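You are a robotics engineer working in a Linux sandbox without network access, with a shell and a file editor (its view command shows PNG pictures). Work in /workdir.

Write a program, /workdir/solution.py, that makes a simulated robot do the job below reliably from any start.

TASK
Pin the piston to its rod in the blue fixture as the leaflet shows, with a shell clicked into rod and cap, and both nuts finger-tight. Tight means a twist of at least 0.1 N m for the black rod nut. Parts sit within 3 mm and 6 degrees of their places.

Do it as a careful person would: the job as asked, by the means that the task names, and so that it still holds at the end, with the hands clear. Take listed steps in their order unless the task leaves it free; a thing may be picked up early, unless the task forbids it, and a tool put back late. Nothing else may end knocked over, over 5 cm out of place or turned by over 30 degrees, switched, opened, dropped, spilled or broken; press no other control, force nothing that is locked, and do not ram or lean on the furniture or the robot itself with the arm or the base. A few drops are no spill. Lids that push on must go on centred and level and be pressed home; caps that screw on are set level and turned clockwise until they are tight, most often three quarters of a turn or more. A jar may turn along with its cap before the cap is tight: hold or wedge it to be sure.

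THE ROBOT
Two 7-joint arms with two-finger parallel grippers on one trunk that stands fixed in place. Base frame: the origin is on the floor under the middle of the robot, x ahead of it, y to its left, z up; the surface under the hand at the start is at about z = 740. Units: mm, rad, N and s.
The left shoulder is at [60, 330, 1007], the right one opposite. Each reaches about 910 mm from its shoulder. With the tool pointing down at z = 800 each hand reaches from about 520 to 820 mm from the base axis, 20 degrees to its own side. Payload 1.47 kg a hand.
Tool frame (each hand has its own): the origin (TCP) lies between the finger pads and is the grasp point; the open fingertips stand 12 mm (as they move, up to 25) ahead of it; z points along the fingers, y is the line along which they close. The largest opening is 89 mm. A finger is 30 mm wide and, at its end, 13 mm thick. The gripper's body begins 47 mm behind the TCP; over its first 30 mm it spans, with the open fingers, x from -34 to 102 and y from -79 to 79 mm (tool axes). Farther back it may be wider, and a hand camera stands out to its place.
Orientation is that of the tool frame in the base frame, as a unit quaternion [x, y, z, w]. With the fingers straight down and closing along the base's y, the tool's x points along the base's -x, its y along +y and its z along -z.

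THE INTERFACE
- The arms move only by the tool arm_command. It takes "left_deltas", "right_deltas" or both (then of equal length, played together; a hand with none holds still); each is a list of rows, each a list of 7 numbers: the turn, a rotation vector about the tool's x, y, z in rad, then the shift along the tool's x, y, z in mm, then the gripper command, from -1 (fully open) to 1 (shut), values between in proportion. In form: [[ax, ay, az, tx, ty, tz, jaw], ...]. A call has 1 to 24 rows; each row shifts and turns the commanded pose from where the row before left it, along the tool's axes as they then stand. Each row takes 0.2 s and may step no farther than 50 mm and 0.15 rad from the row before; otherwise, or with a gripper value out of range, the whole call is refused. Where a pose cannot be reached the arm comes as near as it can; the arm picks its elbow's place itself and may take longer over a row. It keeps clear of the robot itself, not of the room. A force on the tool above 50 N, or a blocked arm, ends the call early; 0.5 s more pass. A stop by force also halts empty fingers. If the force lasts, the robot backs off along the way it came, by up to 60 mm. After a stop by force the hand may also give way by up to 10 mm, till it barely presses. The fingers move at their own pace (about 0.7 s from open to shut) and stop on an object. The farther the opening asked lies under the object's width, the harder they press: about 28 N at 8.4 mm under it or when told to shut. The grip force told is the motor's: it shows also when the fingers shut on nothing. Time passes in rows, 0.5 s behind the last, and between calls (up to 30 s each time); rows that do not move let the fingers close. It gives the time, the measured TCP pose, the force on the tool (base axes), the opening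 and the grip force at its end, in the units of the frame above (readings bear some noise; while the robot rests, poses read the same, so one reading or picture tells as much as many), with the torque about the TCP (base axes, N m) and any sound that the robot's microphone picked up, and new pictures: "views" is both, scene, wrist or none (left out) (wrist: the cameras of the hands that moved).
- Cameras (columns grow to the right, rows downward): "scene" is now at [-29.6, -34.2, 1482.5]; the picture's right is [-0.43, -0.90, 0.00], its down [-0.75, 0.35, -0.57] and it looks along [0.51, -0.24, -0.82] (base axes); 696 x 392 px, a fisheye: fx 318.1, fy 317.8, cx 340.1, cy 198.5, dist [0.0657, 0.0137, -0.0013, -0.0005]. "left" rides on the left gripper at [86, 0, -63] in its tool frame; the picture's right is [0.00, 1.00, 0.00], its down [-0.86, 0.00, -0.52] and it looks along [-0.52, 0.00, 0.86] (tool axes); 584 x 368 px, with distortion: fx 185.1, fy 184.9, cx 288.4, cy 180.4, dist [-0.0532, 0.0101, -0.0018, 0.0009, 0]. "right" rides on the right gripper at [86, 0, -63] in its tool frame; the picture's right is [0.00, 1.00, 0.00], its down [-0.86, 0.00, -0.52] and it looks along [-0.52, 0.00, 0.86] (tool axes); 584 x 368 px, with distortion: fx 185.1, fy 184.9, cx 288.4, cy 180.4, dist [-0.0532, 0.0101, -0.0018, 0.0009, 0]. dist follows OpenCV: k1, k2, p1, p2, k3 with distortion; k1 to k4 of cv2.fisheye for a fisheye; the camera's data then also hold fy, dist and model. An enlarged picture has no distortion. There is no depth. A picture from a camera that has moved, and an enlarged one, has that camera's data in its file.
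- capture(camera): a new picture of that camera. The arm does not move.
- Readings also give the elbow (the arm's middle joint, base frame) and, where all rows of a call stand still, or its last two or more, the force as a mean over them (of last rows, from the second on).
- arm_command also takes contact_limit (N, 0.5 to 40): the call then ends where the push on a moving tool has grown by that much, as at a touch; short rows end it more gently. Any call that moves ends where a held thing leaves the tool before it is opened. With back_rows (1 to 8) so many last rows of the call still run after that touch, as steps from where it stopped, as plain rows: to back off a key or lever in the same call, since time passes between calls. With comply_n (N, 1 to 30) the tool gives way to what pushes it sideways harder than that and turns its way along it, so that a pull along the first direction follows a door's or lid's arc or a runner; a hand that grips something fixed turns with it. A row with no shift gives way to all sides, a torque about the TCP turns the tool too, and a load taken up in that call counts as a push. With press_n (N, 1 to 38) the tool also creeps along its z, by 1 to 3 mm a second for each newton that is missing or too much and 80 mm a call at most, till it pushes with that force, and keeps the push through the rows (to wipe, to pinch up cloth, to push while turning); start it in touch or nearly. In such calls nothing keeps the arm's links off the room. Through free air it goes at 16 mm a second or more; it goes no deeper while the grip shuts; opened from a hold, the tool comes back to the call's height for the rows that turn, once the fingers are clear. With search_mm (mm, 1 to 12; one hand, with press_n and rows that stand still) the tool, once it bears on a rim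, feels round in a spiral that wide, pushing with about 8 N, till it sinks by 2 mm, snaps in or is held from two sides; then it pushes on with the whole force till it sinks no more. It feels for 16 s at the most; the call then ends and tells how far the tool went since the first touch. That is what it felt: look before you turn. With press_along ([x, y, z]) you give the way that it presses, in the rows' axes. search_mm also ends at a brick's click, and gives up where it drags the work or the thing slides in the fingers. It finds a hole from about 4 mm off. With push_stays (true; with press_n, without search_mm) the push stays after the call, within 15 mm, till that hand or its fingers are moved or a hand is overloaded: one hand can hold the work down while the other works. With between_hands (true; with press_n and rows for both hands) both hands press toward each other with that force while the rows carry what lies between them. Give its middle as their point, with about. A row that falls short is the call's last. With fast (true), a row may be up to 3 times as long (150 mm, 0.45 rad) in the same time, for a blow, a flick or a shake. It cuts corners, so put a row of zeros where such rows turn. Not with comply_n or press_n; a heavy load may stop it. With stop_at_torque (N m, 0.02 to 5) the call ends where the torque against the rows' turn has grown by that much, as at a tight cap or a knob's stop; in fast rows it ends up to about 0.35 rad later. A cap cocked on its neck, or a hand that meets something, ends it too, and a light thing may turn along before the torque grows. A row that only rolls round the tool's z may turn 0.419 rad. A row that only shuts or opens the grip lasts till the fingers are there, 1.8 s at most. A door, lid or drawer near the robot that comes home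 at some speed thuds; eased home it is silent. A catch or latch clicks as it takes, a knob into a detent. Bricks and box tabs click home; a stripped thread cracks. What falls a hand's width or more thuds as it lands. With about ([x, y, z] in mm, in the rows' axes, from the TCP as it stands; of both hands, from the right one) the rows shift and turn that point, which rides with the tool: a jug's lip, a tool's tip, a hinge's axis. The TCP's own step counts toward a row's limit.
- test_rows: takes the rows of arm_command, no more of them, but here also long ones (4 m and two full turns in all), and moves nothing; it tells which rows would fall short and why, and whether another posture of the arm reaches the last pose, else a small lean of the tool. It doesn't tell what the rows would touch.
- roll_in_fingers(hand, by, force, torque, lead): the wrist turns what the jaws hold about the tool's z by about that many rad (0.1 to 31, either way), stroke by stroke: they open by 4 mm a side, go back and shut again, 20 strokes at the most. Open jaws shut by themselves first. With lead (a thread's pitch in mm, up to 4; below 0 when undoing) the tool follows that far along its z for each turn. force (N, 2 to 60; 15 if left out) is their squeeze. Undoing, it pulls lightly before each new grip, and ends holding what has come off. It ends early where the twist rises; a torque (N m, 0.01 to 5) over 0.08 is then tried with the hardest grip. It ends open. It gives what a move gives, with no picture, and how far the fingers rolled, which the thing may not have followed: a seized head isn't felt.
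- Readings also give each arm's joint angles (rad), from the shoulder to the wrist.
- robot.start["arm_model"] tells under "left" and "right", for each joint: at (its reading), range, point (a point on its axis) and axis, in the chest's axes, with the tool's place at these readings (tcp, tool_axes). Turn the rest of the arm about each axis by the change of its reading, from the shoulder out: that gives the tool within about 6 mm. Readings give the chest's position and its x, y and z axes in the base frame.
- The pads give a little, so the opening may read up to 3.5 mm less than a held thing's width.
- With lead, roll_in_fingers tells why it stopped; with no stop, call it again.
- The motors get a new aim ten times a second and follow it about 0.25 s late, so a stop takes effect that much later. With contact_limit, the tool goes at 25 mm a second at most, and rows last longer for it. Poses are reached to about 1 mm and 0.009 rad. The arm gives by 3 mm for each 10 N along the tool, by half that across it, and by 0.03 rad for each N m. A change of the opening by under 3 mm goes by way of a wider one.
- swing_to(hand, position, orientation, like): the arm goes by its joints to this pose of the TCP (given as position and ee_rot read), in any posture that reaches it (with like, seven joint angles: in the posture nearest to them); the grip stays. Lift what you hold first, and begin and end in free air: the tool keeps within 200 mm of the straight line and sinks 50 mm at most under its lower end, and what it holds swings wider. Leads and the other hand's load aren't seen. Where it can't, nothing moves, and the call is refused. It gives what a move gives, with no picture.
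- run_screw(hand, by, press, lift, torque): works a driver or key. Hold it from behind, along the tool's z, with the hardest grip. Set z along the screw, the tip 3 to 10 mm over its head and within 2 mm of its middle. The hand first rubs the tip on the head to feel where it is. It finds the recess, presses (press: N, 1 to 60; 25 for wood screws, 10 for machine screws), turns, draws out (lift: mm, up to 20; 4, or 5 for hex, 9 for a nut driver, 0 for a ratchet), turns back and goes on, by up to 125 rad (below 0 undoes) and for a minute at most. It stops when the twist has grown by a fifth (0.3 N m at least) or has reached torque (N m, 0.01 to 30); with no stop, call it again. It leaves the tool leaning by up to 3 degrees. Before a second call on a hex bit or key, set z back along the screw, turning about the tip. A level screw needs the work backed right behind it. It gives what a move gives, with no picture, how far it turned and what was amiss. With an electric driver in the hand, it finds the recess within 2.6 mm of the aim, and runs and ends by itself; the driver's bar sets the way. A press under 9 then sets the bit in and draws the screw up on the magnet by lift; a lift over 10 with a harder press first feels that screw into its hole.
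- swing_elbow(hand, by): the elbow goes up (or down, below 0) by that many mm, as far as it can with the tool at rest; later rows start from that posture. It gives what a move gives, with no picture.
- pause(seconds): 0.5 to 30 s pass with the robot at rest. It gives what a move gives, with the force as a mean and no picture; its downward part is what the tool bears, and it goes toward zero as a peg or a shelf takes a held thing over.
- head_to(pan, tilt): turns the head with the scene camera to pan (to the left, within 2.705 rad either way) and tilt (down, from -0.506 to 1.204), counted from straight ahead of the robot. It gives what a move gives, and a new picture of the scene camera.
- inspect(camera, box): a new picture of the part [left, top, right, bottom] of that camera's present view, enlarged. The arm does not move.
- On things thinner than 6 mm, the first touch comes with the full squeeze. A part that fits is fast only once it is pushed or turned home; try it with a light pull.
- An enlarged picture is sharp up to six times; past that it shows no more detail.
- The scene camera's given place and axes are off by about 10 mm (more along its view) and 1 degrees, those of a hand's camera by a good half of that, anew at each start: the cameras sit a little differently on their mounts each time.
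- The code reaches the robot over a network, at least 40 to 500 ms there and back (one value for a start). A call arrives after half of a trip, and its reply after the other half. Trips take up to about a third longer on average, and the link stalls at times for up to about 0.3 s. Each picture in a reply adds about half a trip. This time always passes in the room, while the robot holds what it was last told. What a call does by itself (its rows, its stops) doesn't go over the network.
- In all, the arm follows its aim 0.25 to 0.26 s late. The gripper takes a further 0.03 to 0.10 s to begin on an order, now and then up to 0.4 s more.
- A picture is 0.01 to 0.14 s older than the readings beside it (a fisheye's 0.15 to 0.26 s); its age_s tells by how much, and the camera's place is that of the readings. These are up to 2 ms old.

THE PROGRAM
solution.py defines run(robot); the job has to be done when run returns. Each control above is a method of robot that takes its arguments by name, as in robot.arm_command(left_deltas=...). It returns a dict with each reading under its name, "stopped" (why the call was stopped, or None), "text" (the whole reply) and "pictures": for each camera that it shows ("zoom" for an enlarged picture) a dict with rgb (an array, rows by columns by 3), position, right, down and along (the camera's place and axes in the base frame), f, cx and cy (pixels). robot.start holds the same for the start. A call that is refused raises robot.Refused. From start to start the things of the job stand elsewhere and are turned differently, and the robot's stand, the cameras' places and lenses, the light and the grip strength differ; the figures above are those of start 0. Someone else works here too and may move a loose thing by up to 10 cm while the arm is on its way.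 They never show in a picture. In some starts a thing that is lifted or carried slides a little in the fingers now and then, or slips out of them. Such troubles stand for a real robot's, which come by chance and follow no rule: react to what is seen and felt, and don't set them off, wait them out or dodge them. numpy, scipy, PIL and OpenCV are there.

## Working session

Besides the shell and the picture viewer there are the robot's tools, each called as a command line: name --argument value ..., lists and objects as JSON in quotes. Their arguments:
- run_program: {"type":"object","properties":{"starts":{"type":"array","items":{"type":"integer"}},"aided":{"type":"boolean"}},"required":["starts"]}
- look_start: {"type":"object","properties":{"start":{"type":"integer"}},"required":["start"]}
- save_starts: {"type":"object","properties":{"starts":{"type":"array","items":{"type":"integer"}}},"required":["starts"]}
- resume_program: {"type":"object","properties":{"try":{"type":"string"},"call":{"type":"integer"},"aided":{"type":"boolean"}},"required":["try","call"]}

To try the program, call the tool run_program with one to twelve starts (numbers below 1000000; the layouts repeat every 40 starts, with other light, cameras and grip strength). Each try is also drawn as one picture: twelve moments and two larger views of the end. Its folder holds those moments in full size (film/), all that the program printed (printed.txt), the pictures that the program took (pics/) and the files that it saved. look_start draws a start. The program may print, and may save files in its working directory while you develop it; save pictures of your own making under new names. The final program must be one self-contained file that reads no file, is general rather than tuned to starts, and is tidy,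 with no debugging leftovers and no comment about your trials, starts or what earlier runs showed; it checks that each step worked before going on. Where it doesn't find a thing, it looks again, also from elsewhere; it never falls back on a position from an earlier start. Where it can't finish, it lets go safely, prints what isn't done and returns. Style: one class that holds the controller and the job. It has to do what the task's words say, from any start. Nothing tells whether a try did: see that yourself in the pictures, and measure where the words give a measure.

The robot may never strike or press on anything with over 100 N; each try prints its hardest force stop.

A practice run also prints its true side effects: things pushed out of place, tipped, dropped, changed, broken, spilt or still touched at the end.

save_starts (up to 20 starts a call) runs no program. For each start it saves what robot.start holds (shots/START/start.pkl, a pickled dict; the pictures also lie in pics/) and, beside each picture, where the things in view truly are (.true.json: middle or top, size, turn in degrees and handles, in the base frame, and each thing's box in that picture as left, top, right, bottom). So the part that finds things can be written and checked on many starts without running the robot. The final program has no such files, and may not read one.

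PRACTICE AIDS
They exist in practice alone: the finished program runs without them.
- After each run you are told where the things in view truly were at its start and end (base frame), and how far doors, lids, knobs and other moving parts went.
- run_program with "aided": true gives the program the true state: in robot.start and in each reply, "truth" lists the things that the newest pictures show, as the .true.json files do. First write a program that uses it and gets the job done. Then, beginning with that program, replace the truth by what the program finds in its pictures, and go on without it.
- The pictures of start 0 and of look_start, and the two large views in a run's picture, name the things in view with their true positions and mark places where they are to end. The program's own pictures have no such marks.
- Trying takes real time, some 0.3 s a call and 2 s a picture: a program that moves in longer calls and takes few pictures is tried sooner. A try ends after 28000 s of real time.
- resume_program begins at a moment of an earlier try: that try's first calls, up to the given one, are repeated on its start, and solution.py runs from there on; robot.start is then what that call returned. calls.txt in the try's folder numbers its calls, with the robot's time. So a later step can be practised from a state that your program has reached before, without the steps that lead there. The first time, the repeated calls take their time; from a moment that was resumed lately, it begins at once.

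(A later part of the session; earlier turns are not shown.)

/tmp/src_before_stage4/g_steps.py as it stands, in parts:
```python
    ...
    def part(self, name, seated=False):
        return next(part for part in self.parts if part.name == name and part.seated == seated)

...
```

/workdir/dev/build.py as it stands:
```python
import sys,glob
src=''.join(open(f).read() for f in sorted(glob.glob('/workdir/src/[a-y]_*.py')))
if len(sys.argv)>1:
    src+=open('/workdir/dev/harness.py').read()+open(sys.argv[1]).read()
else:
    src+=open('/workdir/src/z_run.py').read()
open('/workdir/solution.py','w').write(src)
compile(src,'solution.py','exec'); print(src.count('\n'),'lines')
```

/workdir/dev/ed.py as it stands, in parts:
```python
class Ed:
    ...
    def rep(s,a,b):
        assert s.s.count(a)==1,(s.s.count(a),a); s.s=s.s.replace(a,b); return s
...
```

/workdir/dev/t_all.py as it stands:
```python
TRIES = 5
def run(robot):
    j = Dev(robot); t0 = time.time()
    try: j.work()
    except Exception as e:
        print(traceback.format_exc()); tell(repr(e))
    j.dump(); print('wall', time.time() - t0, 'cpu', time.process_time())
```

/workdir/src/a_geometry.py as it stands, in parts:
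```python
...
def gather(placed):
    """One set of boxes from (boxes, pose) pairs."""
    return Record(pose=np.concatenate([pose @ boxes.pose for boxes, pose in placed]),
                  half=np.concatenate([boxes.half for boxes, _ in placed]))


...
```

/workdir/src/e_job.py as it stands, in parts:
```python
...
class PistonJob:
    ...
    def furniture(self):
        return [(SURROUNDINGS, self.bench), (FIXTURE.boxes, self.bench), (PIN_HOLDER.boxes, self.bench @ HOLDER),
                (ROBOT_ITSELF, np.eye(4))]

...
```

```bash
cd /workdir && cat src/e_job.py
```

```text
# ---------------------------------------------------------------- the job

PARKED = shift(380, 380, 1100)
ROBOT_ITSELF = blocks([block(-90, 40, -50, 50, 700, 1600), block(-100, 500, 250, 480, 1050, 1450),
                       block(-50, 150, 240, 420, 700, 1300), block(-100, 160, -500, 500, 600, 740)])
LITTER = blocks([block(-290, 125, -227, 320, 0, 40)])
LANE = blocks([block(-200, 0, -45, 45, 0, 40)])
OVER_MAT, BOWS = (-120, 50, 120), ((0, 0), (0.6, 0), (0, 60), (0.6, 60), (0, 130), (1, 130))
STANDOFF, LIFT, TRIES = 65, 40, 10
TIGHT = 0.2         # N m
TOUCHING = -0.2     # the room, as ease rates it, at which a link all but touches
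AGILE = 0.7         # the agility under which the robot may take another posture along rows than is foreseen
LOOKOUTS = (-190, 30), (-120, -110), (-120, 150), (-250, 0)
TILES = [[(x, y, 0) for x in xs for y in ys] for xs, ys in (
    ((-290, -60), (-215, 80)), ((-290, -60), (20, 320)), ((-110, 125), (-215, 80)), ((-110, 125), (20, 320)),
    ((105, 260), (-215, 320)))]
ON_TABLE, IN_HAND, SLID = (4, 4, 0.3, 0.2, 0.2, 5), (0.4, 0.3, 0.4, 0.4, 0.6, 0.4), (2, 0.4, 2, 2, 4, 2)
HUNG = (0.8, 1, 0.15, 0.1, 0.3, 0.6)
SEATS = dict(   # where a part comes from, its play on the way, and how far off it may sit; in mm and degrees
    piston=((-56, 0, 0), (2, 2, 0.2, 0.2, 0.2, 3), (2, 2.5, 2, 2, 2, 4)),
    rod=((0, 0, 20), (1, 1.5, 0.5, 0.5, 0.7, 1), (3, 3, 2, 2, 2, 4)),
    pin=((-20, 0, 0), (3, 1, 1, 0.1, 1, 1), (9, 3, 3, 9, 5, 5)),
    cap=((0, 0, -35), (1, 1, 1, 1, 1, 1), (3, 3, 3, 2.5, 4, 4)))
WAYS_UP = [(turn(Z, azimuth) @ turn(Y, tilt))[:3, Z] for azimuth, tilt in
           ((0, 0), (180, 37), (90, 37), (-90, 37), (-45, 45), (135, 20), (-135, 20), (90, 9), (180, 90))]


def rows_along(way, jaw):
    return [[*np.roll(untwist(inv(a) @ b), 3).tolist(), jaw] for a, b in zip(way, way[1:])]


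def lowering(poses):
    """Paths that lower a part to these poses."""
    return np.stack([shift(z=LIFT) @ poses, poses], 1)


class PistonJob:
    """Drives the right arm through the leaflet's steps. Whatever goes wrong in a step raises RuntimeError."""

    def __init__(self, robot):
        self.robot, self.reply = robot, robot.start
        self.arm = make_arm(robot.start)
        self.lens = robot.start['pictures']['right']
        self.correction = np.eye(4)     # from the camera's given pose to its true one
        self.biases = []                # from the tool's reading to its pose in each picture
        self.aimed = self.tool()        # where the tool comes to rest under the present command
        self.jaw = -1.0
        self.way_out = []               # poses by which the hand leaves the work that it is at
        self.bench = None               # pose of the fixture
        self.surveyed = False           # whether all that lies on the table is known
        self.backgrounds = {}           # how the bench looked from each lookout at first, without the parts
        self.held = self.grip = None
        self.snapped = False
        self.mishaps = 0                # in the present step
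        self.random = np.random.default_rng(0)
        kinds = dict(piston=piston_kind(), rod=rod_kind(), pin=pin_kind(), cap=cap_kind(), shell=shell_kind(),
                     nut=nut_kind())
        self.parts = [Record(number=number, name=name, kind=kinds[name], pose=None, in_hand=None, place=None)
                      for number, name in enumerate(('piston', 'rod', 'cap', 'pin', 'shell', 'shell', 'nut', 'nut'))]
        self.piston, self.rod, self.cap, self.pin = self.parts[:4]

    # ------------------------------------------------------------ controller

    def call(self, control, **arguments):
        reply = getattr(self.robot, control)(**arguments)
        self.reply = {**self.reply, **reply}
        self.snapped |= 'snap' in reply['text']
        return reply

    def act(self, control, **arguments):
        """Moves the robot and watches the load; tells why the move was stopped, if it was."""
        reply = self.call(control, **arguments)
        self.aimed = self.tool()
        if self.held and (self.gap() < self.grip.width - 5 or 'left the tool' in reply['text']
                          or 'thud' in reply['text']):
            raise RuntimeError(f'the {self.held.name} has slipped')
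        return reply['stopped']

    def reading(self, hand='right'):
        return frame(self.reply[f'{hand}_position'], Rotation.from_quat(self.reply[f'{hand}_ee_rot']).as_matrix())

    def bias(self):
        return np.median(self.biases or [np.zeros(6)], 0)

    def tool(self):
        return compound(self.bias(), self.reading())

    def joints(self):
        return np.array(self.reply['right_joint angles'])

    def gap(self):
        return float(np.clip(self.reply['right_finger_gap'], 0, WIDEST))

    def send(self, rows, hand='right', **options):
        for first in range(0, len(rows), 24):
            stopped = self.act('arm_command', **{f'{hand}_deltas': rows[first:first + 24]}, **options)
            if stopped:
                return stopped
        return None

    def go(self, corners, step, **options):
        """Goes straight from corner to corner. After slow moves the reading's scatter is averaged out."""
        way, stopped = densify(np.array([[self.aimed, *corners]]), step, 0.13)[0], None
        while len(way) > 1 and not stopped:
            count = len(way) if self.bench is None else self.safe_rows(way)
            stopped, way = self.send(rows_along(way[:count + 1], self.jaw), **options), way[count:]
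        error = untwist(inv(corners[-1]) @ self.tool())
        if not stopped and step < 6 and norm(error[:3]) < 1.6:
            self.aimed = corners[-1] @ twist(0.4 * error)
        return stopped

    def move(self, *corners, step=40):
        """Goes through the corners and makes sure of arriving."""
        for _ in range(2):
            stopped = self.go(corners, step)
            distance, angle = offset(self.tool(), corners[-1])
            if stopped or distance > 25:
                raise RuntimeError(f'a move ended {distance:.0f} mm short ({stopped})')
            if distance < 5 and angle < 2:
                return
            corners = corners[-1:]
        raise RuntimeError('the arm does not reach its aim')

    def glide(self, target):
        """Goes straight to a target, the last bit in short legs that take out the arm's lag."""
        way = densify(np.array([[self.aimed, target]]), 1)[0]
        for short, step in ((7, 12), (3.5, 4), (0, 4)):
            if short == 0 or len(way) > short + 2:
                self.move(way[-1 - int(short)], step=step)

    def feel(self, target, limit, step=1.5):
        """Goes gently toward the target; tells whether a touch ended the move."""
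        return bool(self.go([target], step, contact_limit=limit))

    def press(self, direction, force, seconds, **options):
        along = (np.array(direction, float) @ self.tool()[:3, :3]).tolist()
        self.send([[0, 0, 0, 0, 0, 0, self.jaw]] * round(5 * seconds), press_n=force, press_along=along, **options)

    def set_gap(self, gap):
        self.jaw, aimed = float(np.clip(1 - 2 * gap / WIDEST, -1, 1)), self.aimed
        self.send([[0, 0, 0, 0, 0, 0, self.jaw]])
        if offset(aimed, self.aimed)[0] < 1.6:
            self.aimed = aimed

    def swing(self, *postures):
        """Goes by the joints through the postures, in pieces so short that the robot cannot choose another way."""
        for start, end in zip([self.joints(), *postures], postures):
            change = abs((end - start) * (1, 1, 1, 1, 1, 1, 0.6)).max()
            for joints in np.linspace(start, end, int(change / 0.3 + 0.75) + 1)[1:]:
                before, pose = self.tool(), forward(self.arm, joints[None])[0][0]
                try:
                    stopped = self.act('swing_to', hand='right', position=pose[:3, 3].tolist(), like=joints.tolist(),
                                       orientation=Rotation.from_matrix(pose[:3, :3]).as_quat().tolist())
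                except self.robot.Refused:
                    stopped = self.go([pose], 20)
                if stopped or abs(self.joints() - joints).max() > 1.2 or self.link_room(self.joints()) < TOUCHING:
                    self.way_out = [before]
                    raise RuntimeError(f'a swing went astray ({stopped})')

    # ------------------------------------------------------------ finding a way

    def furniture(self):
        return [(SURROUNDINGS, self.bench), (FIXTURE.boxes, self.bench), (PIN_HOLDER.boxes, self.bench @ HOLDER),
                (ROBOT_ITSELF, np.eye(4))]

    def obstacles(self, without=(), aloft=False):
        """All that the hand must keep clear of; aloft, or before a survey, that is all low on the table."""
        parts = [(part.kind.boxes, part.pose) for part in self.parts
                 if part.pose is not None and part is not self.held and part not in without]
        return gather(self.furniture() + parts + [(LITTER, self.bench)] * (aloft or not self.surveyed))

    def hand_and_load(self):
        load = [(self.held.kind.boxes, self.held.in_hand)] if self.held else []
        return gather([(hand_boxes(round(self.gap())), np.eye(4)), *load])

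    def link_room(self, joints):
        return ease(self.arm, joints, self.obstacles())[0]

    def safe_rows(self, way):
        """Makes sure that no link would touch anything along a way; tells for how many rows the posture is certain."""
        track = follow(self.arm, self.joints()[None], way[None])[0][0]
        room, swerve = self.link_room(track), abs(track - track[0])[:, :5:2].max(1)
        if room.min() < min(room[0] - 0.1, TOUCHING):
            raise RuntimeError('the arm would come too close to something')
        return max(1, np.argmax(np.r_[swerve[1:] > 0.6, True]))

    def in_free_air(self, poses, margin):
        """Whether the hand and its load are clear of everything, and the load is over the table's free part."""
        free = clearance(poses, self.hand_and_load(), self.obstacles(aloft=True), far=margin + 1) > margin
        x, y, _ = np.moveaxis(apply(inv(self.bench), poses[..., :3, 3]), -1, 0)
        return free & (x > MAT[0] + 15) & (y < MAT[3] + 15) if self.held else free

    def gateways(self, pose, joints, margin):
        """Places in free air to which straight ways lead from a pose, with their joint angles and distances."""
        lengths, fixed = np.arange(0, 241, 10), self.obstacles()
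        righting = np.cross(pose[:3, Z], (0, 0, -1)) / 150
        steps = [np.r_[direction, 0, 0, 0] for direction in (-pose[:3, Z], *WAYS_UP)]
        steps += [np.r_[direction, righting] for direction in WAYS_UP[:3]]
        ways = np.array([[compound(length * step, pose) for length in lengths] for step in steps])
        track, kept = follow(self.arm, np.tile(joints, (len(ways), 1)), ways)
        margins, room = ease(self.arm, track, fixed), clearance(ways, self.hand_and_load(), fixed, far=6)
        kept &= (margins > np.minimum(margins[..., :1].T, (0, 0, AGILE / 2)).T - 0.1).all(0) & (room > room[:, :1] - 2)
        free = np.logical_and.accumulate(kept, 1) & (margins[:2].min(0) > 0) & self.in_free_air(ways, margin + 4)
        free &= np.cumsum(free, 1) % 5 == 1
        free[1:, 0] = False
        return ways[free], track[free], lengths[free.nonzero()[1]]

    def passable(self, tracks, margin):
        """Which of these dense tracks of joint angles the arm can run through with its load."""
        good = ease(self.arm, tracks, self.obstacles())[:2].min((0, 2)) > 0
        for some in (np.s_[3::6], np.s_[:]):
            if good.any():
                tools = forward(self.arm, tracks[good, some].reshape(-1, 7))[0]
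                good[good] = self.in_free_air(tools, margin).reshape(good.sum(), -1).all(1)
        return good

    def swingable(self, corners, margin):
        """Which of these series of postures the arm can swing through."""
        return self.passable(filled_in(corners), margin)

    def crossable(self, outs, ins, starts, ends, margin):
        """Between which pairs of poses straight rows lead from the one posture to the other."""
        tracks, kept = follow(self.arm, starts, densify(np.stack([outs, ins], 1), 15, 0.08))
        agility = ease(self.arm, tracks, self.obstacles())[2]
        kept &= agility > np.minimum(agility[:, [0, -1]].min(1, keepdims=True), AGILE) - 0.1
        good = np.flatnonzero(kept.all(1) & (abs(tracks[:, -1] - ends).max(1) < 0.2))
        return good[self.passable(tracks[good], margin)] if len(good) else good

    def hazard(self, corners):
        """The length of each series of postures; with a load, weighted by how far it would fall or go astray."""
        tracks = filled_in(corners, 18)
        steps = norm(np.diff(tracks, axis=1), axis=2)
        if self.held:
            loads = inv(self.bench) @ forward(self.arm, tracks[:, 1:].reshape(-1, 7))[0] @ self.held.in_hand
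            x, y, z = (loads[:, :3] @ np.r_[self.held.kind.middle, 1]).T
            steps *= (z + 2 * np.hypot(x - x.clip(-210, -50), y - y.clip(-60, 120))).reshape(steps.shape) ** 2
        return steps.sum(1)

    def detour(self, start, end, inward, margin):
        """Postures through which the arm can swing from start to end in a roundabout way; None if none are found."""
        first, last = forward(self.arm, np.array([start, end]))[0][:, :3, 3]
        found = []
        for spread in (0.15, 0.4, 0.8, 0.4):
            shares, pulls = self.random.uniform((0.2, 0), (0.8, 1.5), (120, 1, 2)).transpose(2, 0, 1)
            vias = start + shares * (end - start) + self.random.normal(0, spread, (120, 7))
            aims = forward(self.arm, vias)[0]
            aims[:, :3, 3] = first + shares * (last - first) + pulls * inward + self.random.normal(0, 70, (120, 3))
            vias = pursue(self.arm, vias, aims, 4)[0]
            vias = vias[ease(self.arm, vias, self.obstacles()).min(0) > 0.3]
            near, far = (vias[self.swingable(np.stack([joints + 0 * vias, vias], 1), margin)]
                         for joints in (start, end)) if len(vias) else ((), ())
            series = np.array([(start, one, other, end) for one in near[:30] for other in far[:30]])
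            if len(series):
                series = series[np.argsort(self.hazard(series))[:60]]
                found += list(series[self.swingable(series, margin)][:1])
            if found and not self.held:
                break
        return found[self.hazard(np.array(found)).argmin()] if found else None

    def tightened(self, corners, margin):
        """Bends a series of postures bit by bit to lessen its hazard for the load."""
        if not self.held:
            return corners
        corners = filled_in(corners[None], 6)[0]
        shares = np.linspace(0, 1, len(corners))[:, None]
        for spread in np.geomspace(0.25, 0.05, 30):
            peaks, widths = self.random.uniform((0, 0.1), (1, 0.5), (200, 1, 1, 2)).transpose(3, 0, 1, 2)
            bumps = np.exp(-((shares - peaks) / widths) ** 2) * (shares % 1 > 0)
< truncated lines 271-302 >
... that one of many short steps, drawn by chance, which leaves the arm and the hand the most room."""
        pose, fixed = self.tool(), self.obstacles()
        steps = self.random.normal((0, 0, 15, 0, 0, 0), (25, 25, 25, 0.12, 0.12, 0.12), (300, 6))
        ways = np.array([[compound(share * step, pose) for share in np.linspace(0, 1, 9)] for step in steps])
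        track, kept = follow(self.arm, np.tile(self.joints(), (len(ways), 1)), ways)
        margins = np.array([*ease(self.arm, track, fixed), clearance(ways, self.hand_and_load(), fixed, far=30) / 30])
        good = (kept & (margins > np.minimum(margins[..., :1], 0.3) - 0.07).all(0)).all(1)
        if good.any():
            merit = np.minimum(margins[:, good, -1], 1).sum(0) - norm(steps[good, :3], axis=1) / 300
            self.move(ways[good][merit.argmax(), -1], step=15)

    def travel(self, target, joints):
        """Brings the hand through free air to the target, arriving in the given posture."""
        step = 25 if self.held else 40
        for margin in (14, 14, 10, 10, 6):
            found = self.route(target, joints, margin)
            if not found:
                self.seek_room()
                continue
            out, gateway, postures = found
            if not len(postures):
                self.move(out, gateway, target, step=step)
                return
            if offset(self.tool(), out)[0] > 4:
                self.move(out, step=step)
            self.swing(*postures)
            if max(offset(self.tool(), target)) > 4:
                self.move(target, step=step)
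            return
        raise RuntimeError('no clear way leads there')

    # ------------------------------------------------------------ looking

    def take(self, reply, camera):
        view = make_view(reply['pictures'][camera], self.correction, self.gap())
        reading, before = self.reading(), self.bias()
        self.biases.append(untwist(frame(view.tool[:3, 3] - reading[:3, 3], view.tool[:3, :3] @ reading[:3, :3].T)))
        self.aimed = compound(self.bias() - before, self.aimed)
        return view

    def look(self, points, margin=8):
        """An enlarged picture that holds the points, with so many mm around them."""
        lens = self.lens
        wide = Record(camera=self.tool() @ CAMERA @ self.correction, f=lens['f'], centre=(lens['cx'], lens['cy']),
                      bend=lens['dist'])
        pixels, size = project(wide, points), np.array(lens['rgb'].shape[1::-1])
        half = np.maximum(np.ptp(pixels, axis=0) / 2 + margin * magnification(wide, np.mean(points, 0)), size / 14)
        half = np.minimum(half, size / 2 - 1)
        middle = np.clip((pixels.min(0) + pixels.max(0)) / 2, half, size - 1 - half)
        box = np.r_[middle - half, middle + half].round().astype(int).tolist()
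        return self.take(self.call('inspect', camera='right', box=box), 'zoom')

    def face(self, point, stances):
        """Points the camera at a place from the first easy one of the (azimuth, tilt, distance) stances."""
        poses = np.array([frame(point, (hand_axes(azimuth, tilt) @ CAMERA)[:3, :3]) @ shift(z=-distance) @ inv(CAMERA)
                          for azimuth, tilt, distance in stances])
        fixed = self.obstacles()
        cost, joints = best_postures(self.arm, poses[:, None], fixed, self.joints())
        cost += 0.3 * np.arange(len(poses))
        cost[clearance(poses, self.hand_and_load(), fixed) < 19] = np.inf
        if np.isfinite(cost.min()):
            self.travel(poses[cost.argmin()], joints[cost.argmin()])
        return np.isfinite(cost.min())

    def screens(self, view, without=()):
        """What may hide a part in this view."""
        things = [(finger_shapes(view.gap).whole, view.tool), (FIXTURE.shape, self.bench),
                  (PIN_HOLDER.shape, self.bench @ HOLDER)]
        for part in self.parts:
            pose = view.tool @ part.in_hand if part is self.held else part.pose
            if pose is not None and part not in without:
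                things.append((part.kind.shape, pose))
        return things

    # ------------------------------------------------------------ getting ready

    def park_left_arm(self):
        start = self.reading('left')
        for _ in range(2):
            way = densify(np.array([[self.reading('left'), frame(PARKED[:3, 3], start[:3, :3])]]), 45)[0]
            self.send(rows_along(way, -1.0), hand='left')
            if self.reading('left')[Y, 3] > PARKED[Y, 3] - 30:
                return
        raise RuntimeError('the left arm does not get out of the way')

    def find_bench(self):
        view = make_view(self.lens, self.correction, WIDEST)
        for x, y in ((0, 0), (60, 60), (-60, 60), (0, 60)):
            if x or y:
                self.move(shift(x, y) @ self.tool())
                view = self.take(self.call('capture', camera='right'), 'right')
            self.bench = find_mat(view)
            if self.bench is not None:
                return
        raise RuntimeError('the mat with the fixture is not to be seen')

    def sight_fixture(self):
        """Fits the fixture, wherever the camera's error puts it in the picture."""
        view = self.look(apply(self.bench, FIXTURE.shape.points), margin=22)
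        screens = [(finger_shapes(view.gap).whole, view.tool)]
        pose, _ = slide(view, FIXTURE.shape, self.bench, 35, screens)
        result = fit([view], FIXTURE.shape, pose, (15, 15, 15, 2, 2, 2), lambda _: screens, basis=pose,
                     reaches=(5, 3.5, 2.5, 1.6, 1, 0.7))
        return view, result

    def sight_fingers(self):
        shapes = finger_shapes(round(self.gap(), 1))
        view = self.look(apply(self.tool(), shapes.plates.points), margin=4)
        pose = view.camera @ inv(CAMERA @ self.correction)
        pose, _ = slide(view, shapes.plates, pose, 4, [(shapes.links, pose)])
        return view, fit([view], shapes.plates, pose, (3, 3, 3, 0.3, 0.3, 0.3), lambda _: [(shapes.links, pose)],
                         basis=pose, reaches=(1.2, 0.8, 0.5, 0.4))

    def calibrate(self):
        """Finds the fixture and the camera's true place on the hand."""
        sightings, fingers, misfit = [], [], np.inf
        for azimuth, tilt in ((0, 45), (-60, 45), (-90, 15), (60, 15), (0, 5), (-30, 25), (30, 35), (-60, 0)):
            stances = [(azimuth * share, tilt + more, distance) for share in (1, 0.7) for more in (0, -10, 10)
                       for distance in (260, 310)]
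            if not self.face(apply(self.bench, (0, 0, 70)), stances):
                continue
            view, result = self.sight_fixture()
            if result.share > 0.5:
                sightings = [(view, result), *(seen for seen in sightings if seen[1].share > 0.8 * result.share)]
                self.correction, self.bench, misfit = solve_camera(sightings, fingers, self.bench)
            if len(sightings) >= 5 and misfit < 2:
                break
        else:
            raise RuntimeError('the fixture cannot be measured')
        for y in (40, 110, -30):
            self.face(apply(self.bench, (-110, y, 0)), [(0, 25, 230), (0, 10, 230), (-40, 20, 230)])
            for gap in (WIDEST, 30):
                self.set_gap(gap)
                view, result = self.sight_fingers()
                if result.share > 0.5:
                    fingers.append((view, result))
            self.set_gap(WIDEST)
            if fingers:
                break
        self.correction, self.bench, _ = solve_camera(sightings, fingers, self.bench)

    # ------------------------------------------------------------ finding the parts

    def find_parts(self, view, wanted, doubt=0.25):
        """Checks that the wanted parts lie where they were, and searches the view for those that do not.

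        Fits in which a part is not right side up lose the share doubt of their merit. Gives each part that was
        searched for with its likeliest fit, whether or not that was good enough.
        """
        lining = self.placed('cap')
        maps, screens = colour_maps(view, self.bench), self.screens(view, without=[*wanted, lining])
        if lining:
            maps['steel'] = maps['both']
        holder = screens.pop(2)
        for shape, pose in screens:
            blank_out(maps, view, shape, pose)
        fixed, level = gather(self.furniture()), self.bench[Z, 3]

        def accept(part, results, enough=1.1):
            best = max(results, key=lambda result: result.merit, default=None)
            good = best and (best.share > enough or best.share > 0.6 and best.merit > 0.35)
            part.pose = settled(part.kind, best.pose, level) if good else None
            if good:
                screens.append((part.kind.shape, part.pose))
                blank_out(maps, view, *screens[-1])

        screens.append(holder)
        for part in wanted:
            last = self.bench @ PIN_REST if part.pose is None and part.name == 'pin' else part.pose
            accept(part, [] if last is None else [judge(view, part.kind, last, maps, screens)], enough=0.78)
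        blank_out(maps, view, *holder)
        hints = []
        for part in wanted:
            if part.pose is None:
                results = []
                for pose, unusual in candidates(view, part.kind, maps, screens, level):
                    if clearance(shift(z=4) @ pose, part.kind.boxes, fixed) > -5:
                        results.append(judge(view, part.kind, pose, maps, screens))
                        results[-1].merit *= 1 - doubt * bool(unusual)
                accept(part, results)
                hints += [(part, max(results, key=lambda result: result.merit))] if results else []
        return hints

    def look_closer(self, part, hint):
        """Searches for a small part from close by, unless the fit from afar leaves no doubt."""
        point = apply(hint.pose, part.kind.middle)
        sure = part.pose is not None and right_side_up(part.kind, part.pose) and hint.share > 0.75
        if part.name in ('shell', 'nut') and not sure and hint.merit > 0.15 and self.face(
                point, [(azimuth, tilt, far) for far in (190, 250) for tilt in (10, 30) for azimuth in (0, -50, 50)]):
            part.pose = None
            self.find_parts(self.look(point[None], margin=15 + part.kind.size), [part], doubt=0.05)

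    def hunt(self, part, views):
        """The pose of a part that has fallen onto or against something, from the lookouts' views; None if not found."""
        unlike = [other for other in self.parts if part.name == 'shell' and other.kind.colour in ('steel', 'black')]
        marks = []
        for lookout, view in views.items():
            maps, (fingers, *others) = colour_maps(view, self.bench), self.screens(view, without=unlike)
            news = dict(changed=changes(view, self.backgrounds.get(lookout, view), self.bench[Z, 3] + 40))
            for screen in (fingers, *others):
                blank_out(maps, view, *screen)
            for screen in (fingers, *others[2:]):
                blank_out(news, view, *screen)
            on_mat = np.where(maps[part.kind.colour], 1, -0.6 if part.kind.colour == 'copper' else maps['pale'])
            marks.append(np.where(maps['mat'], on_mat, news['changed']))
        views, fixed, results = list(views.values()), gather(self.furniture()), []
        for pose, cover in tumble(views, marks, part.kind, self.bench, self.random):
            result = fit(views, part.kind.shape, pose, (5, 5, 5, 10, 10, 10), self.screens,
                         reaches=(*np.geomspace(max(3, part.kind.size / 30), 2, 4), 1.3, 1))
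            result.merit = result.share + 0.5 * cover
            if result.share > 0.5 and cover > 0.2 and clearance(result.pose, part.kind.boxes, fixed) > -12:
                results.append(result)
            if len(results) >= 5 and max(found.share for found in results) > 0.75:
                break
        if not results:
            return None
        pose = max(results, key=lambda result: result.merit).pose
        return pose @ turn(X, -np.degrees(np.arctan2(pose[Z, Y], pose[Z, Z]))) if part.name == 'pin' else pose

    def overlook(self, x, y):
        return any(self.face(apply(self.bench, (x, y, 0)), [(0, tilt, distance)])
                   for distance in (450, 410, 370) for tilt in (15, 5))

    def survey(self):
        """Brings the places of the loose parts up to date, looking from elsewhere while one is missing.

        Gives those that do not lie properly on the table.
        """
        wanted, views = self.loose(seen=False), {}
        for lookout in LOOKOUTS:
            if (wanted or not self.backgrounds) and self.overlook(*lookout):
                self.set_gap(WIDEST)
                views[lookout] = join_views([self.look(apply(self.bench, tile), margin=0) for tile in TILES])
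                for part, hint in self.find_parts(views[lookout], wanted):
                    self.look_closer(part, hint)
                wanted = [part for part in wanted if part.pose is None]
        for part in wanted:
            part.pose = self.hunt(part, views)
        for lookout, view in views.items():
            if lookout not in self.backgrounds:
                self.backgrounds[lookout] = without(view, self.screens(view)[3:])
        self.surveyed = True
        return [part for part in wanted if part.pose is not None]

    def loose(self, seen=True):
        return [part for part in self.parts if not part.place and (part.pose is not None or not seen)]

    def measure(self, part, spread, moves=(np.eye(4),), reach=6):
        """Fits a part from close by; spread tells how far it may be from where it is thought to be.

        Failing that it is sought within reach of where the moves take it, a held part's in the tool's axes.
        """
        held, shape = part is self.held, part.kind.shape
        extent = [self.load()] if held else [part.pose, *(part.pose @ move for move in moves)]
        view = self.look(np.concatenate([apply(pose, shape.points) for pose in extent]), margin=reach + 2)
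        screens, plane = self.screens(view, without=[part]), None if held else np.eye(3)[Z]
        poses = [view.tool @ move @ part.in_hand if held else part.pose @ move for move in moves]
        slid = sorted((slide(view, shape, pose, reach, screens, plane) for pose in poses), key=lambda found: -found[1])
        starts = [(view.tool @ part.in_hand if held else part.pose, spread)]
        starts += [(pose, SLID if held else spread) for pose, _ in slid[:6]]
        results = [fit([view], shape, *start, lambda _: screens, view.tool if held else None,
                       reaches=(2.5, 1.6, 1, 0.6, 0.4)) for start in starts]
        for result in results:
            result.share *= min(1, result.count / (0.4 * results[0].count + 1))
            result.in_hand = inv(view.tool) @ result.pose
        return max(results, key=lambda result: result.share + 0.06 * (result is results[0]))
```

```bash
cd /workdir && python3 - <<'E'
exec(open('/workdir/dev/ed.py').read())
with Ed('e_job.py') as e:
    e.rep("""        views, fixed, results = list(views.values()), gather(self.furniture()), []
""","""        views, results = list(views.values()), []
        fixed = gather(self.furniture() + [(other.kind.boxes, other.pose) for other in unlike])
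""")
    e.rep("""        unlike = [other for other in self.parts if part.name == 'shell' and other.kind.colour in ('steel', 'black')]
""","""        unlike = [other for other in self.parts
                  if part.name == 'shell' and other.kind.colour in ('steel', 'black') and other.pose is not None]
""")
E
python3 dev/build.py dev/t_all.py; export OMP_NUM_THREADS=1; timeout 200 python3 dev/h2.py 034_start14 508 4 2>&1 | head -2| cut -c1-200; sed -n 268,304p src/e_job.py; cat src/f_handling.py
```

```text
2390 lines
[([-211.0, 169.0, 11.0], -80.0, 0), ([-136.0, -5.0, 11.0], -94.0, 0)]
shell 30.2s None
        for spread in np.geomspace(0.25, 0.05, 30):
            peaks, widths = self.random.uniform((0, 0.1), (1, 0.5), (200, 1, 1, 2)).transpose(3, 0, 1, 2)
            bumps = np.exp(-((shares - peaks) / widths) ** 2) * (shares % 1 > 0)
            trials = corners + bumps * self.random.normal(0, spread, (200, 1, 7))
            trials[0] = corners
            order = np.argsort(self.hazard(trials))
            trials = trials[order[:order.argmin() + 1][:50:3]]
            corners = next(iter(trials[self.swingable(trials, margin)]), corners)
        return corners

    def route(self, target, joints, margin):
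        """A way to the target: the gateways out and in, and the postures between them unless rows lead across."""
        outs, starts, away = self.gateways(self.tool(), self.joints(), margin)
        ins, ends, back = self.gateways(target, joints, margin)
        length = away[:, None] + 0.5 * norm(outs[:, None, :3, 3] - ins[:, :3, 3], axis=2) + back
        pairs = np.array(np.unravel_index(np.argsort(length, axis=None), length.shape))
        point = apply(self.held.in_hand, self.held.kind.middle) if self.held else np.zeros(3)
        inward = apply(self.bench, OVER_MAT) - (self.tool() + target)[:3, 3] / 2
        for rank, bow in enumerate([*BOWS, None] if self.held else [None, *BOWS]):
            for first in range(0, min(length.size, 160), 20):
                i, j = pairs[:, first:first + 20]
                for k in self.crossable(outs[i], ins[j], starts[i], ends[j], margin) if rank == 0 else ():
                    return outs[i[k]], ins[j[k]], []
                series = np.stack([starts[i], ends[j]], 1) if bow is None else bent_swings(
                    self.arm, starts[i], ends[j], point, bow[0] * inward + (0, 0, bow[1]))
                for k in np.flatnonzero(self.swingable(series, margin)):
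                    return outs[i[k]], ins[j[k]], self.tightened(series[k], margin) if rank else series[k]
        for i, j in pairs.T[:length.size // 2 + 1:length.size // 10 + 1]:
            corners = self.detour(starts[i], ends[j], inward, margin)
            if corners is not None:
                return outs[i], ins[j], self.tightened(corners, margin)
        return None

    def seek_room(self):
        """Takes that one of many short steps, drawn by chance, which leaves the arm and the hand the most room."""
        pose, fixed = self.tool(), self.obstacles()
        steps = self.random.normal((0, 0, 15, 0, 0, 0), (25, 25, 25, 0.12, 0.12, 0.12), (300, 6))

    # ------------------------------------------------------------ choosing grips

    @staticmethod
    def cramp(ways, gaps, fixed, least):
        """The cost of the hand's nearness to things along each way, at its opening; infinite where it would touch."""
        cost = np.full(len(ways), np.inf)
        table, others = (Record(pose=fixed.pose[some], half=fixed.half[some]) for some in (np.s_[:1], np.s_[1:]))
        for gap in np.unique(gaps):
            hand, left = hand_boxes(gap), np.flatnonzero(gaps == gap)
            left = left[clearance(ways[left], hand, table, far=2).min(1) > least]
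            left = left[clearance(ways[left, 0], hand, others, far=2) > least]
            if len(left):
                room = clearance(densify(ways[left], 14), hand, others, far=10).min(1)
                cost[left] = np.where(room > least, 3 * (1 - room / 10) ** 2, np.inf)
        return cost

    def options(self, part, paths, grips, picking=False, ignoring=(), least=1.0, near=None):
        """For each path and each grip, the cheapest way of the tool, with its cost and its first joint angles.

        A path leads the part from free air to where it rests; for picking it is run backward. Postures are
        preferred that lie near the given joint angles, a set for each grip, or else near the present ones.
        """
        fixed = self.obstacles(without=[part, *ignoring])
        holds = part.kind.symmetry @ np.array([grip.pose for grip in grips])[:, None]
        ways = paths[:, None, None, ::-1] @ holds[:, :, None]
        shape, ways = ways.shape[:3], ways.reshape(-1, *paths.shape[1:])
        ways = np.concatenate([ways[:, :1] @ shift(z=-STANDOFF), ways], 1)
        cost, widths, openings = (np.broadcast_to(column[:, None], shape).flatten() for column in
                                  np.array([(grip.cost, grip.width, grip.opening) for grip in grips]).T)
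        cost += self.cramp(ways[:, 1::-1], openings, fixed, least)
        good = np.isfinite(cost)
        cost[good] += self.cramp(ways[good, 1:], widths[good], fixed, least)
        good, joints = np.isfinite(cost), np.zeros((len(ways), 7))
        ways = ways if picking else ways[:, ::-1]
        near = np.broadcast_to(self.joints() if near is None else near[:, None], (*shape, 7)).reshape(-1, 7)
        if good.any():
            effort, joints[good] = best_postures(self.arm, ways[good], fixed, near[good], 0.05 * least)
            cost[good] += effort
        best = cost.reshape(shape).argmin(2) + np.arange(0, len(ways), shape[2]).reshape(shape[:2])
        return Record(cost=cost[best], ways=ways[best], joints=joints[best])

    def picks(self, part, ignoring=(), near=None):
        """The options for lifting a part from where it lies, one for each of its grips."""
        return self.options(part, lowering(part.pose[None]), part.kind.grips, True, ignoring, near=near)

    def free_spots(self, part, for_long=False):
        """Places on the mat where the part can be laid down with room for the hand, the best first."""
        spots = apply(self.bench, [(x, y, 20) for x in range(-230, 41, 15) for y in range(-140, 181, 15)])
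        fixed = gather([(self.obstacles(without=[part]), np.eye(4))] + [(LANE, self.bench)] * for_long)
        room = point_distance(spots, Record(pose=fixed.pose[1:], half=fixed.half[1:])).min(1)
        merit = np.minimum(room, part.kind.size / 2 + 45) - 0.08 * norm(spots - (480, -270, TABLE), axis=1)
        for _ in range(4):
            spot = spots[merit.argmax()]
            merit[norm(spots - spot, axis=1) < 60] = -np.inf
            yield frame((*spot[:2], self.bench[Z, 3]))

    def layings(self, part, spot, rests):
        """Paths that lay the part down at the spot, clear of other things."""
        kind = part.kind
        poses = np.array([spot @ turn(Z, yaw) @ shift(*-apply(rest, kind.middle)[:2]) @ rest
                          for rest in rests for yaw in headings(kind, rest, 30)])
        poses = poses[clearance(shift(z=12) @ poses, kind.boxes, self.obstacles(without=[part])) > 10]
        return lowering(poses)

    def regrip_places(self, part):
        """Sets of paths that put the part down for another grip; for the pin, its own holder comes first."""
        if part is self.pin:
            yield lowering((self.bench @ PIN_REST)[None])
        yield from filter(len, (self.layings(part, spot, part.kind.rests) for spot in self.free_spots(part)))

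    def plan(self, part, paths, grips, ignoring=()):
        """How to pick the part up, and where to lay it down first if that grip is not among those that serve a path."""
        every = part.kind.grips
        puts = self.options(part, paths, every, False, ignoring)
        direct = np.where([grips in (None, grip.name) for grip in every], puts.cost.min(0), np.inf)
        postures = puts.joints[puts.cost.argmin(0), range(len(every))]
        picks = self.picks(part, ignoring, np.where(np.isfinite(direct)[:, None], postures, self.joints()))
        if np.isinf(picks.cost).all() or np.isinf(direct).all():
            return None
        total, laying = picks.cost[0] + direct, None
        for layings in self.regrip_places(part) if total.min() > 14 else ():
            there, ahead = self.options(part, layings, every).cost, direct
            for _ in range(2):
                onward = there + (there + ahead).min(1, keepdims=True) + 3
                ahead = np.minimum(direct, onward.min(0))
            totals = picks.cost + onward
            if totals.min() < total.min():
                total, laying = totals.min(0), layings[totals.min(1).argmin()]
            if total.min() < 22:
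                break
        best = total.argmin()
        if np.isinf(total[best]):
            return None
        return Record(cost=total[best], grip=every[best], way=picks.ways[0, best], joints=picks.joints[0, best],
                      laying=laying, put=puts.ways[puts.cost[:, best].argmin(), best])

    def in_the_way(self, part, paths, grips):
        """The loose part that most hinders bringing this one along a path; None if no loose part is to blame."""
        loose = [other for other in self.loose() if other is not part]
        plan = self.plan(part, paths, grips, loose)
        if not plan or not loose:
            return None
        poses = np.concatenate([densify(way[None], 15)[0] for way in (plan.way, plan.put)])
        hand = hand_boxes(plan.grip.opening)
        return min(loose, key=lambda other: clearance(poses, hand, gather([(other.kind.boxes, other.pose)])).min())

    # ------------------------------------------------------------ handling parts

    def aim(self, pose):
        """Where the tool must be for the held part to have this pose."""
        return pose @ inv(self.held.in_hand)

    def load(self):
        """Where the held part is."""
        return self.tool() @ self.held.in_hand

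    def locate(self, part, spread, within=8, share=0.55):
        """Brings the pose of a part that is not in the hand up to date."""
        seen = self.measure(part, spread)
        if seen.share < share or offset(seen.pose, part.pose)[0] > within:
            if part.name == 'nut':  # from afar its wrong pose might pass again
                part.pose = None
            raise RuntimeError(f'the {part.name} is not where it should be')
        part.pose = seen.pose

    def grasp(self, part, grip):
        """Goes in from the standoff and shuts the fingers on the part."""
        aim = part.pose @ grip.pose
        self.way_out = [aim @ shift(z=-STANDOFF)]
        self.glide(aim @ shift(z=-35))
        if self.feel(aim @ shift(z=-3), 5, step=5) or self.feel(aim, 5):
            if offset(self.tool(), aim)[0] > 3:
                raise RuntimeError(f'the fingers met something on their way to the {part.name}')
            self.move(shift(z=1) @ self.aimed)
        self.set_gap(0)
        if not -4.5 < self.gap() - grip.width < 3:
            self.set_gap(grip.opening)
            raise RuntimeError(f'the fingers missed the {part.name}')
        error = untwist(inv(self.tool()) @ aim) * (1, 0, 1, 0, 1, 0)
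        self.held, self.grip, part.in_hand, self.way_out = part, grip, twist(error) @ inv(grip.pose), []

    def pick(self, part, plan):
        """Takes a close look at the part, grips it and lifts it."""
        part.pose, self.grip = plan.way[1] @ inv(plan.grip.pose), plan.grip
        self.set_gap(plan.grip.opening)
        self.travel(plan.way[0], plan.joints)
        self.locate(part, ON_TABLE)
        self.grasp(part, plan.grip)
        self.move(*self.aimed @ inv(plan.way[1]) @ plan.way[2:], step=15)
        self.check_load()

    def take_back(self, part, path, grips):
        """Draws a part that does not sit right out of its place, along the path by which it came."""
        offered = [grip for grip in part.kind.grips if grips in (None, grip.name)]
        picks = self.options(part, np.array([[*path[:-1], part.pose]]), offered, picking=True)
        best = picks.cost.argmin()
        if np.isinf(picks.cost[0, best]):
            raise RuntimeError(f'the fingers cannot get at the {part.name}')
        self.pick(part, Record(grip=offered[best], way=picks.ways[0, best], joints=picks.joints[0, best]))

    def approach(self, part, path, grips):
        """Brings the empty hand to the start of a part's path with the easiest of the grips, and gives that grip."""
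        ways = self.options(part, np.array([path]), grips)
        best = ways.cost.argmin()
        if np.isinf(ways.cost[0, best]):
            raise RuntimeError(f'the fingers cannot get at the {part.name}')
        start = ways.ways[0, best, 0]
        self.set_gap(grips[best].opening)
        self.travel(start, ways.joints[0, best])
        self.way_out = [start]
        return inv(path[0]) @ start

    def distrust_grip(self):
        """Makes the grip that was last chosen, and those like it, less likely to be chosen again."""
        for kind in {id(part.kind): part.kind for part in self.parts}.values():
            if any(grip is self.grip for grip in kind.grips):
                for grip in kind.grips:
                    grip.cost += 1.5 * any(offset(grip.pose, like)[1] < 12 for like in kind.symmetry @ self.grip.pose)

    def check_load(self):
        """Measures how the part lies in the hand; gives how far (mm, degrees) that is from what was thought."""
        part, before = self.held, self.held.in_hand
        near = [turn(Y, angle) for angle in (0, -4, 4, -9, 9)]
        seen = self.measure(part, IN_HAND, near)
        if seen.share < 0.65:
            far = [frame(depth * CAMERA[:3, Z]) @ turn(Y, angle)
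                   for depth in range(-16, 41, 8) for angle in range(-90, 91, 10)]
            part.in_hand = self.measure(part, IN_HAND, far, reach=40).in_hand
            seen = max(seen, self.measure(part, IN_HAND, near), key=lambda result: result.share)
        part.in_hand = seen.in_hand if seen.share > 0.5 else before
        if seen.share <= 0.5:
            raise RuntimeError(f'the {part.name} does not show in the hand')
        return offset(before, part.in_hand)

    def carry(self, paths):
        """Carries the held part to the start of the easiest of the paths, and gives that path."""
        part = self.held
        for _ in range(3):
            grip = Record(**{**vars(self.grip), 'pose': inv(part.in_hand), 'cost': 0.0})
            puts = self.options(part, paths, [grip], least=-1)
            best = puts.cost.argmin()
            if np.isinf(puts.cost[best]):
                break
            part.in_hand = inv(puts.ways[best, 0, 0]) @ paths[best, 0]
            self.travel(puts.ways[best, 0, 0], puts.joints[best, 0])
            if max(self.check_load()) < 3:
                self.way_out = [self.aim(pose) for pose in paths[best, -2::-1]]
                return paths[best]
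        raise RuntimeError(f'the {part.name} lies badly in the hand')

    def check_grip(self):
        """Makes sure that the held part has not slid so far that it could not be worked with."""
        holds = self.held.kind.symmetry @ self.grip.pose
        distance, angle = min((offset(inv(self.held.in_hand), hold) for hold in holds), key=sum)
        if distance > 7 or angle > 35:
            raise RuntimeError(f'the {self.held.name} has slid in the fingers')

    def release(self):
        self.held.pose, self.held = self.load(), None
        self.way_out = [self.aimed @ shift(z=-STANDOFF)]
        self.set_gap(self.grip.opening)

    def back_off(self):
        way, self.way_out = self.way_out, []
        if way:
            self.move(*way, step=15)

    def set_down(self, paths):
        part, place = self.held, self.carry(paths)[-1]
        if self.feel(self.aim(shift(z=6) @ place), 5, step=5):
            raise RuntimeError(f'something lies where the {part.name} was to be laid')
        self.feel(self.aim(shift(z=-4) @ place), 2, step=1)
        self.release()
        part.pose = place
        self.back_off()

    def bring(self, part, paths, grips=None, nested=False):
        """Gets the part into the hand with a grip that serves one of the paths, regripping on the table as needed.

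        Tells whether there was a way to. When nested, no further part is moved out of the way.
        """
        for _ in range(6):
            if part.pose is None:
                raise RuntimeError(f'the {part.name} is not to be seen')
            plan = self.plan(part, paths, grips)
            if plan:
                self.pick(part, plan)
                if plan.laying is None:
                    return True
                self.set_down(plan.laying[None])
            elif right_side_up(part.kind, part.pose) or not self.tip_over(part):
                other = None if nested else self.in_the_way(part, paths, grips)
                if not (other and self.clear_away(other) or part.pose is not None and self.shove(part)):
                    return False
            self.survey()
        return False

    def clear_away(self, part, nested=True):
        """Lays the part, right side up, where there is room; tells whether there was a way to."""
        spots = self.free_spots(part, for_long=True)
        paths = next(filter(len, (self.layings(part, spot, part.kind.rests[:1]) for spot in spots)), None)
        if paths is None or not self.bring(part, paths, nested=nested):
            return False
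        self.set_down(paths)
        return True

    def tip_over(self, part):
        """Lets go of a fallen part just above the table, as nearly right side up as the hand can hold it."""
        kind, spot = part.kind, next(self.free_spots(part))
        picks = self.picks(part)
        usable = np.flatnonzero(np.isfinite(picks.cost[0]))
        for lean, height in ((0, 7), (25, 7), (40, 7), (25, 14), (40, 14), (55, 7), (55, 14), (100, 7), (100, 14)):
            rests = [resting(kind.shape, turn(axis, lean) @ kind.rests[0], height) for axis in (X, Y)]
            paths = self.layings(part, spot, rests)
            if len(usable) and len(paths):
                cost = picks.cost[0, usable] + self.options(part, paths, [kind.grips[i] for i in usable]).cost.min(0)
                best = usable[cost.argmin()]
                if np.isfinite(cost.min()):
                    plan = Record(grip=kind.grips[best], way=picks.ways[0, best], joints=picks.joints[0, best])
                    self.pick(part, plan)
                    self.set_down(paths)
                    return True
        return False

    def shoves(self, part, draws):
        """Ways in which the shut fingertips come down beside a part and push it, with their costs and faults.

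        A draw holds the course, the hand's azimuth, tilt and lean, the push's height and length, and where it starts
        behind and beside the part's middle. The fault tells by how much a way misses the part, lacks room or fails
        to bring the part nearer to the open.
        """
        fixed, body, hand = self.obstacles(without=[part]), gather([(part.kind.boxes, part.pose)]), hand_boxes(0)
        middle, starts, moves, misses = apply(part.pose, part.kind.middle), [], [], []
        skin = apply(part.pose, strewn(part.kind.shape, 250, self.random)[0])
        tips = blocks([block(-14, 14, -6, 6, fingertip(0) - 40, fingertip(0) - 1)])
        for course, *lean, height, length, back, aside in draws:
            lane = shift(*middle[:2], TABLE + height) @ turn(Z, course)
            starts.append(on_tiptoe(apply(lane, (-back, aside, 0)), *lean))
            moves.append([frame(far * lane[:3, X]) for far in (20, length - 15, length)])
            met = apply(inv(starts[-1]), skin - np.outer((10, 17, 24), lane[:3, X])[:, None])
            gaps = point_distance(met, tips).min((0, 2))
            across = (skin[gaps == gaps.min()] - middle) @ lane[:3, Y]
            misses.append((gaps.min(), max(across.min(), -across.max(), -3)))
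        starts, moves, (miss, off_centre) = np.array(starts), np.array(moves), np.transpose(misses)
        ends = moves[:, 2] @ starts
        ways = np.stack([starts @ shift(z=-STANDOFF), starts, ends, ends @ shift(z=-STANDOFF)], 1)
        places = np.vstack([middle, middle + moves[:, 1, :3, 3]])
        crowding = np.maximum(90 - point_distance(places, fixed), 0).sum(1)
        plight = 0.2 * norm(places - apply(self.bench, OVER_MAT), axis=1) + 0.04 * crowding
        lacks = (miss, 2 + plight[1:] - plight[0],
                 2 - clearance(densify(ways[:, :2], 16), hand, body, far=2).min(1),
                 2 - clearance(shift(z=5) @ moves[:, :2] @ part.pose, part.kind.boxes, fixed, far=2).min(1),
                 1.5 - clearance(densify(ways, 35), hand, fixed, far=2).min(1))
        return ways, plight[1:] + 40 * off_centre / part.kind.size, np.maximum(lacks, 0).sum(0)

    def sound_shoves(self, part):
        """Faultless shoves and their costs, found by varying the best of many chance draws again and again."""
        size, fixed, found = part.kind.size, self.obstacles(without=[part]), []
        low, high = np.array([(-180, -180, -30, -30, 3.5, 35, 10, -0.4 * size),
                              (180, 180, 45, 30, 7, 70, size / 2 + 22, 0.4 * size)])
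        draws = self.random.uniform(low, high, (3000, 8))
        for spread in np.geomspace(0.1, 0.02, 8):
            ways, cost, fault = self.shoves(part, draws)
            some = np.argsort(cost + 3 * fault)[:200]
            joints, reached = postures(self.arm, ways[some, 1])
            margin = np.where(reached, ease(self.arm, joints, fixed).min(0), -1).max(1)
            fault = fault[some] + 50 * np.maximum(0.15 - margin, 0)
            found.append((ways[some[fault == 0]], cost[some[fault == 0]]))
            draws = np.repeat(draws[some[np.argsort(cost[some] + 3 * fault)[:40]]], 20, axis=0)
            draws += self.random.normal(0, spread, draws.shape) * (high - low) * (self.random.random(draws.shape) < 0.6)
            draws[:, 2:] = draws.clip(low, high)[:, 2:]
        return map(np.concatenate, zip(*found))

    def shove(self, part):
        """Pushes a part that cannot be gripped where it lies into the open, if there is a way to."""
        (ways, cost), fixed = self.sound_shoves(part), self.obstacles(without=[part])
        if len(ways):
            effort, joints = best_postures(self.arm, ways, fixed, self.joints())
            cost = cost + effort + self.cramp(ways, np.zeros(len(ways)), fixed, 1)
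        if not np.isfinite(cost).any():
            return False
        above, start, end, _ = ways[cost.argmin()]
        self.set_gap(0)
        self.travel(above, joints[cost.argmin()])
        self.way_out = [above]
        self.glide(start @ shift(z=-35))
        if not self.feel(start, 4, step=4):
            self.feel(end, 15, step=4)
        self.way_out = [self.aimed @ shift(z=-STANDOFF)]
        self.back_off()
        return True

    def set_down_by_touch(self):
        """Lowers a part whose pose in the hand is not known onto a free spot, and lets go where it touches."""
        part, spot = self.held, next(self.free_spots(self.held))
        poses = np.array([shift(z=part.kind.size + 40) @ spot @ hand_axes(azimuth, tilt)
                          for azimuth in range(0, 360, 30) for tilt in (0, 20)])
        ways = np.stack([poses, shift(z=-part.kind.size) @ poses], 1)
        cost, joints = best_postures(self.arm, ways, self.obstacles(), self.joints())
        above = poses[cost.argmin()]
        self.travel(above, joints[cost.argmin()])
        self.feel(shift(z=-part.kind.size - 12) @ above, 3, step=4)
        self.release()
        part.pose, self.surveyed, self.way_out = None, False, [above]
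        self.back_off()

    def recover(self):
        """Frees the hand after a step has gone wrong; what it still holds is laid down."""
        part, self.held = self.held, None
        if part:
            self.set_gap(0)
            if self.gap() > 2:
                self.held, part.place = part, None
                if self.gap() < self.grip.width - 4.5:
                    self.grip = Record(**{**vars(self.grip), 'width': self.gap() + 1})
            elif not part.place:
                part.pose, self.surveyed = None, False
        self.back_off()
        if self.held:
            try:
                self.check_load()
                spots = self.free_spots(part)
                self.set_down(np.concatenate([self.layings(part, spot, part.kind.rests) for spot in spots]))
            except RuntimeError:
                if not self.held or self.gap() < self.grip.width - 4.5:
                    raise
                self.back_off()
                self.set_down_by_touch()
```

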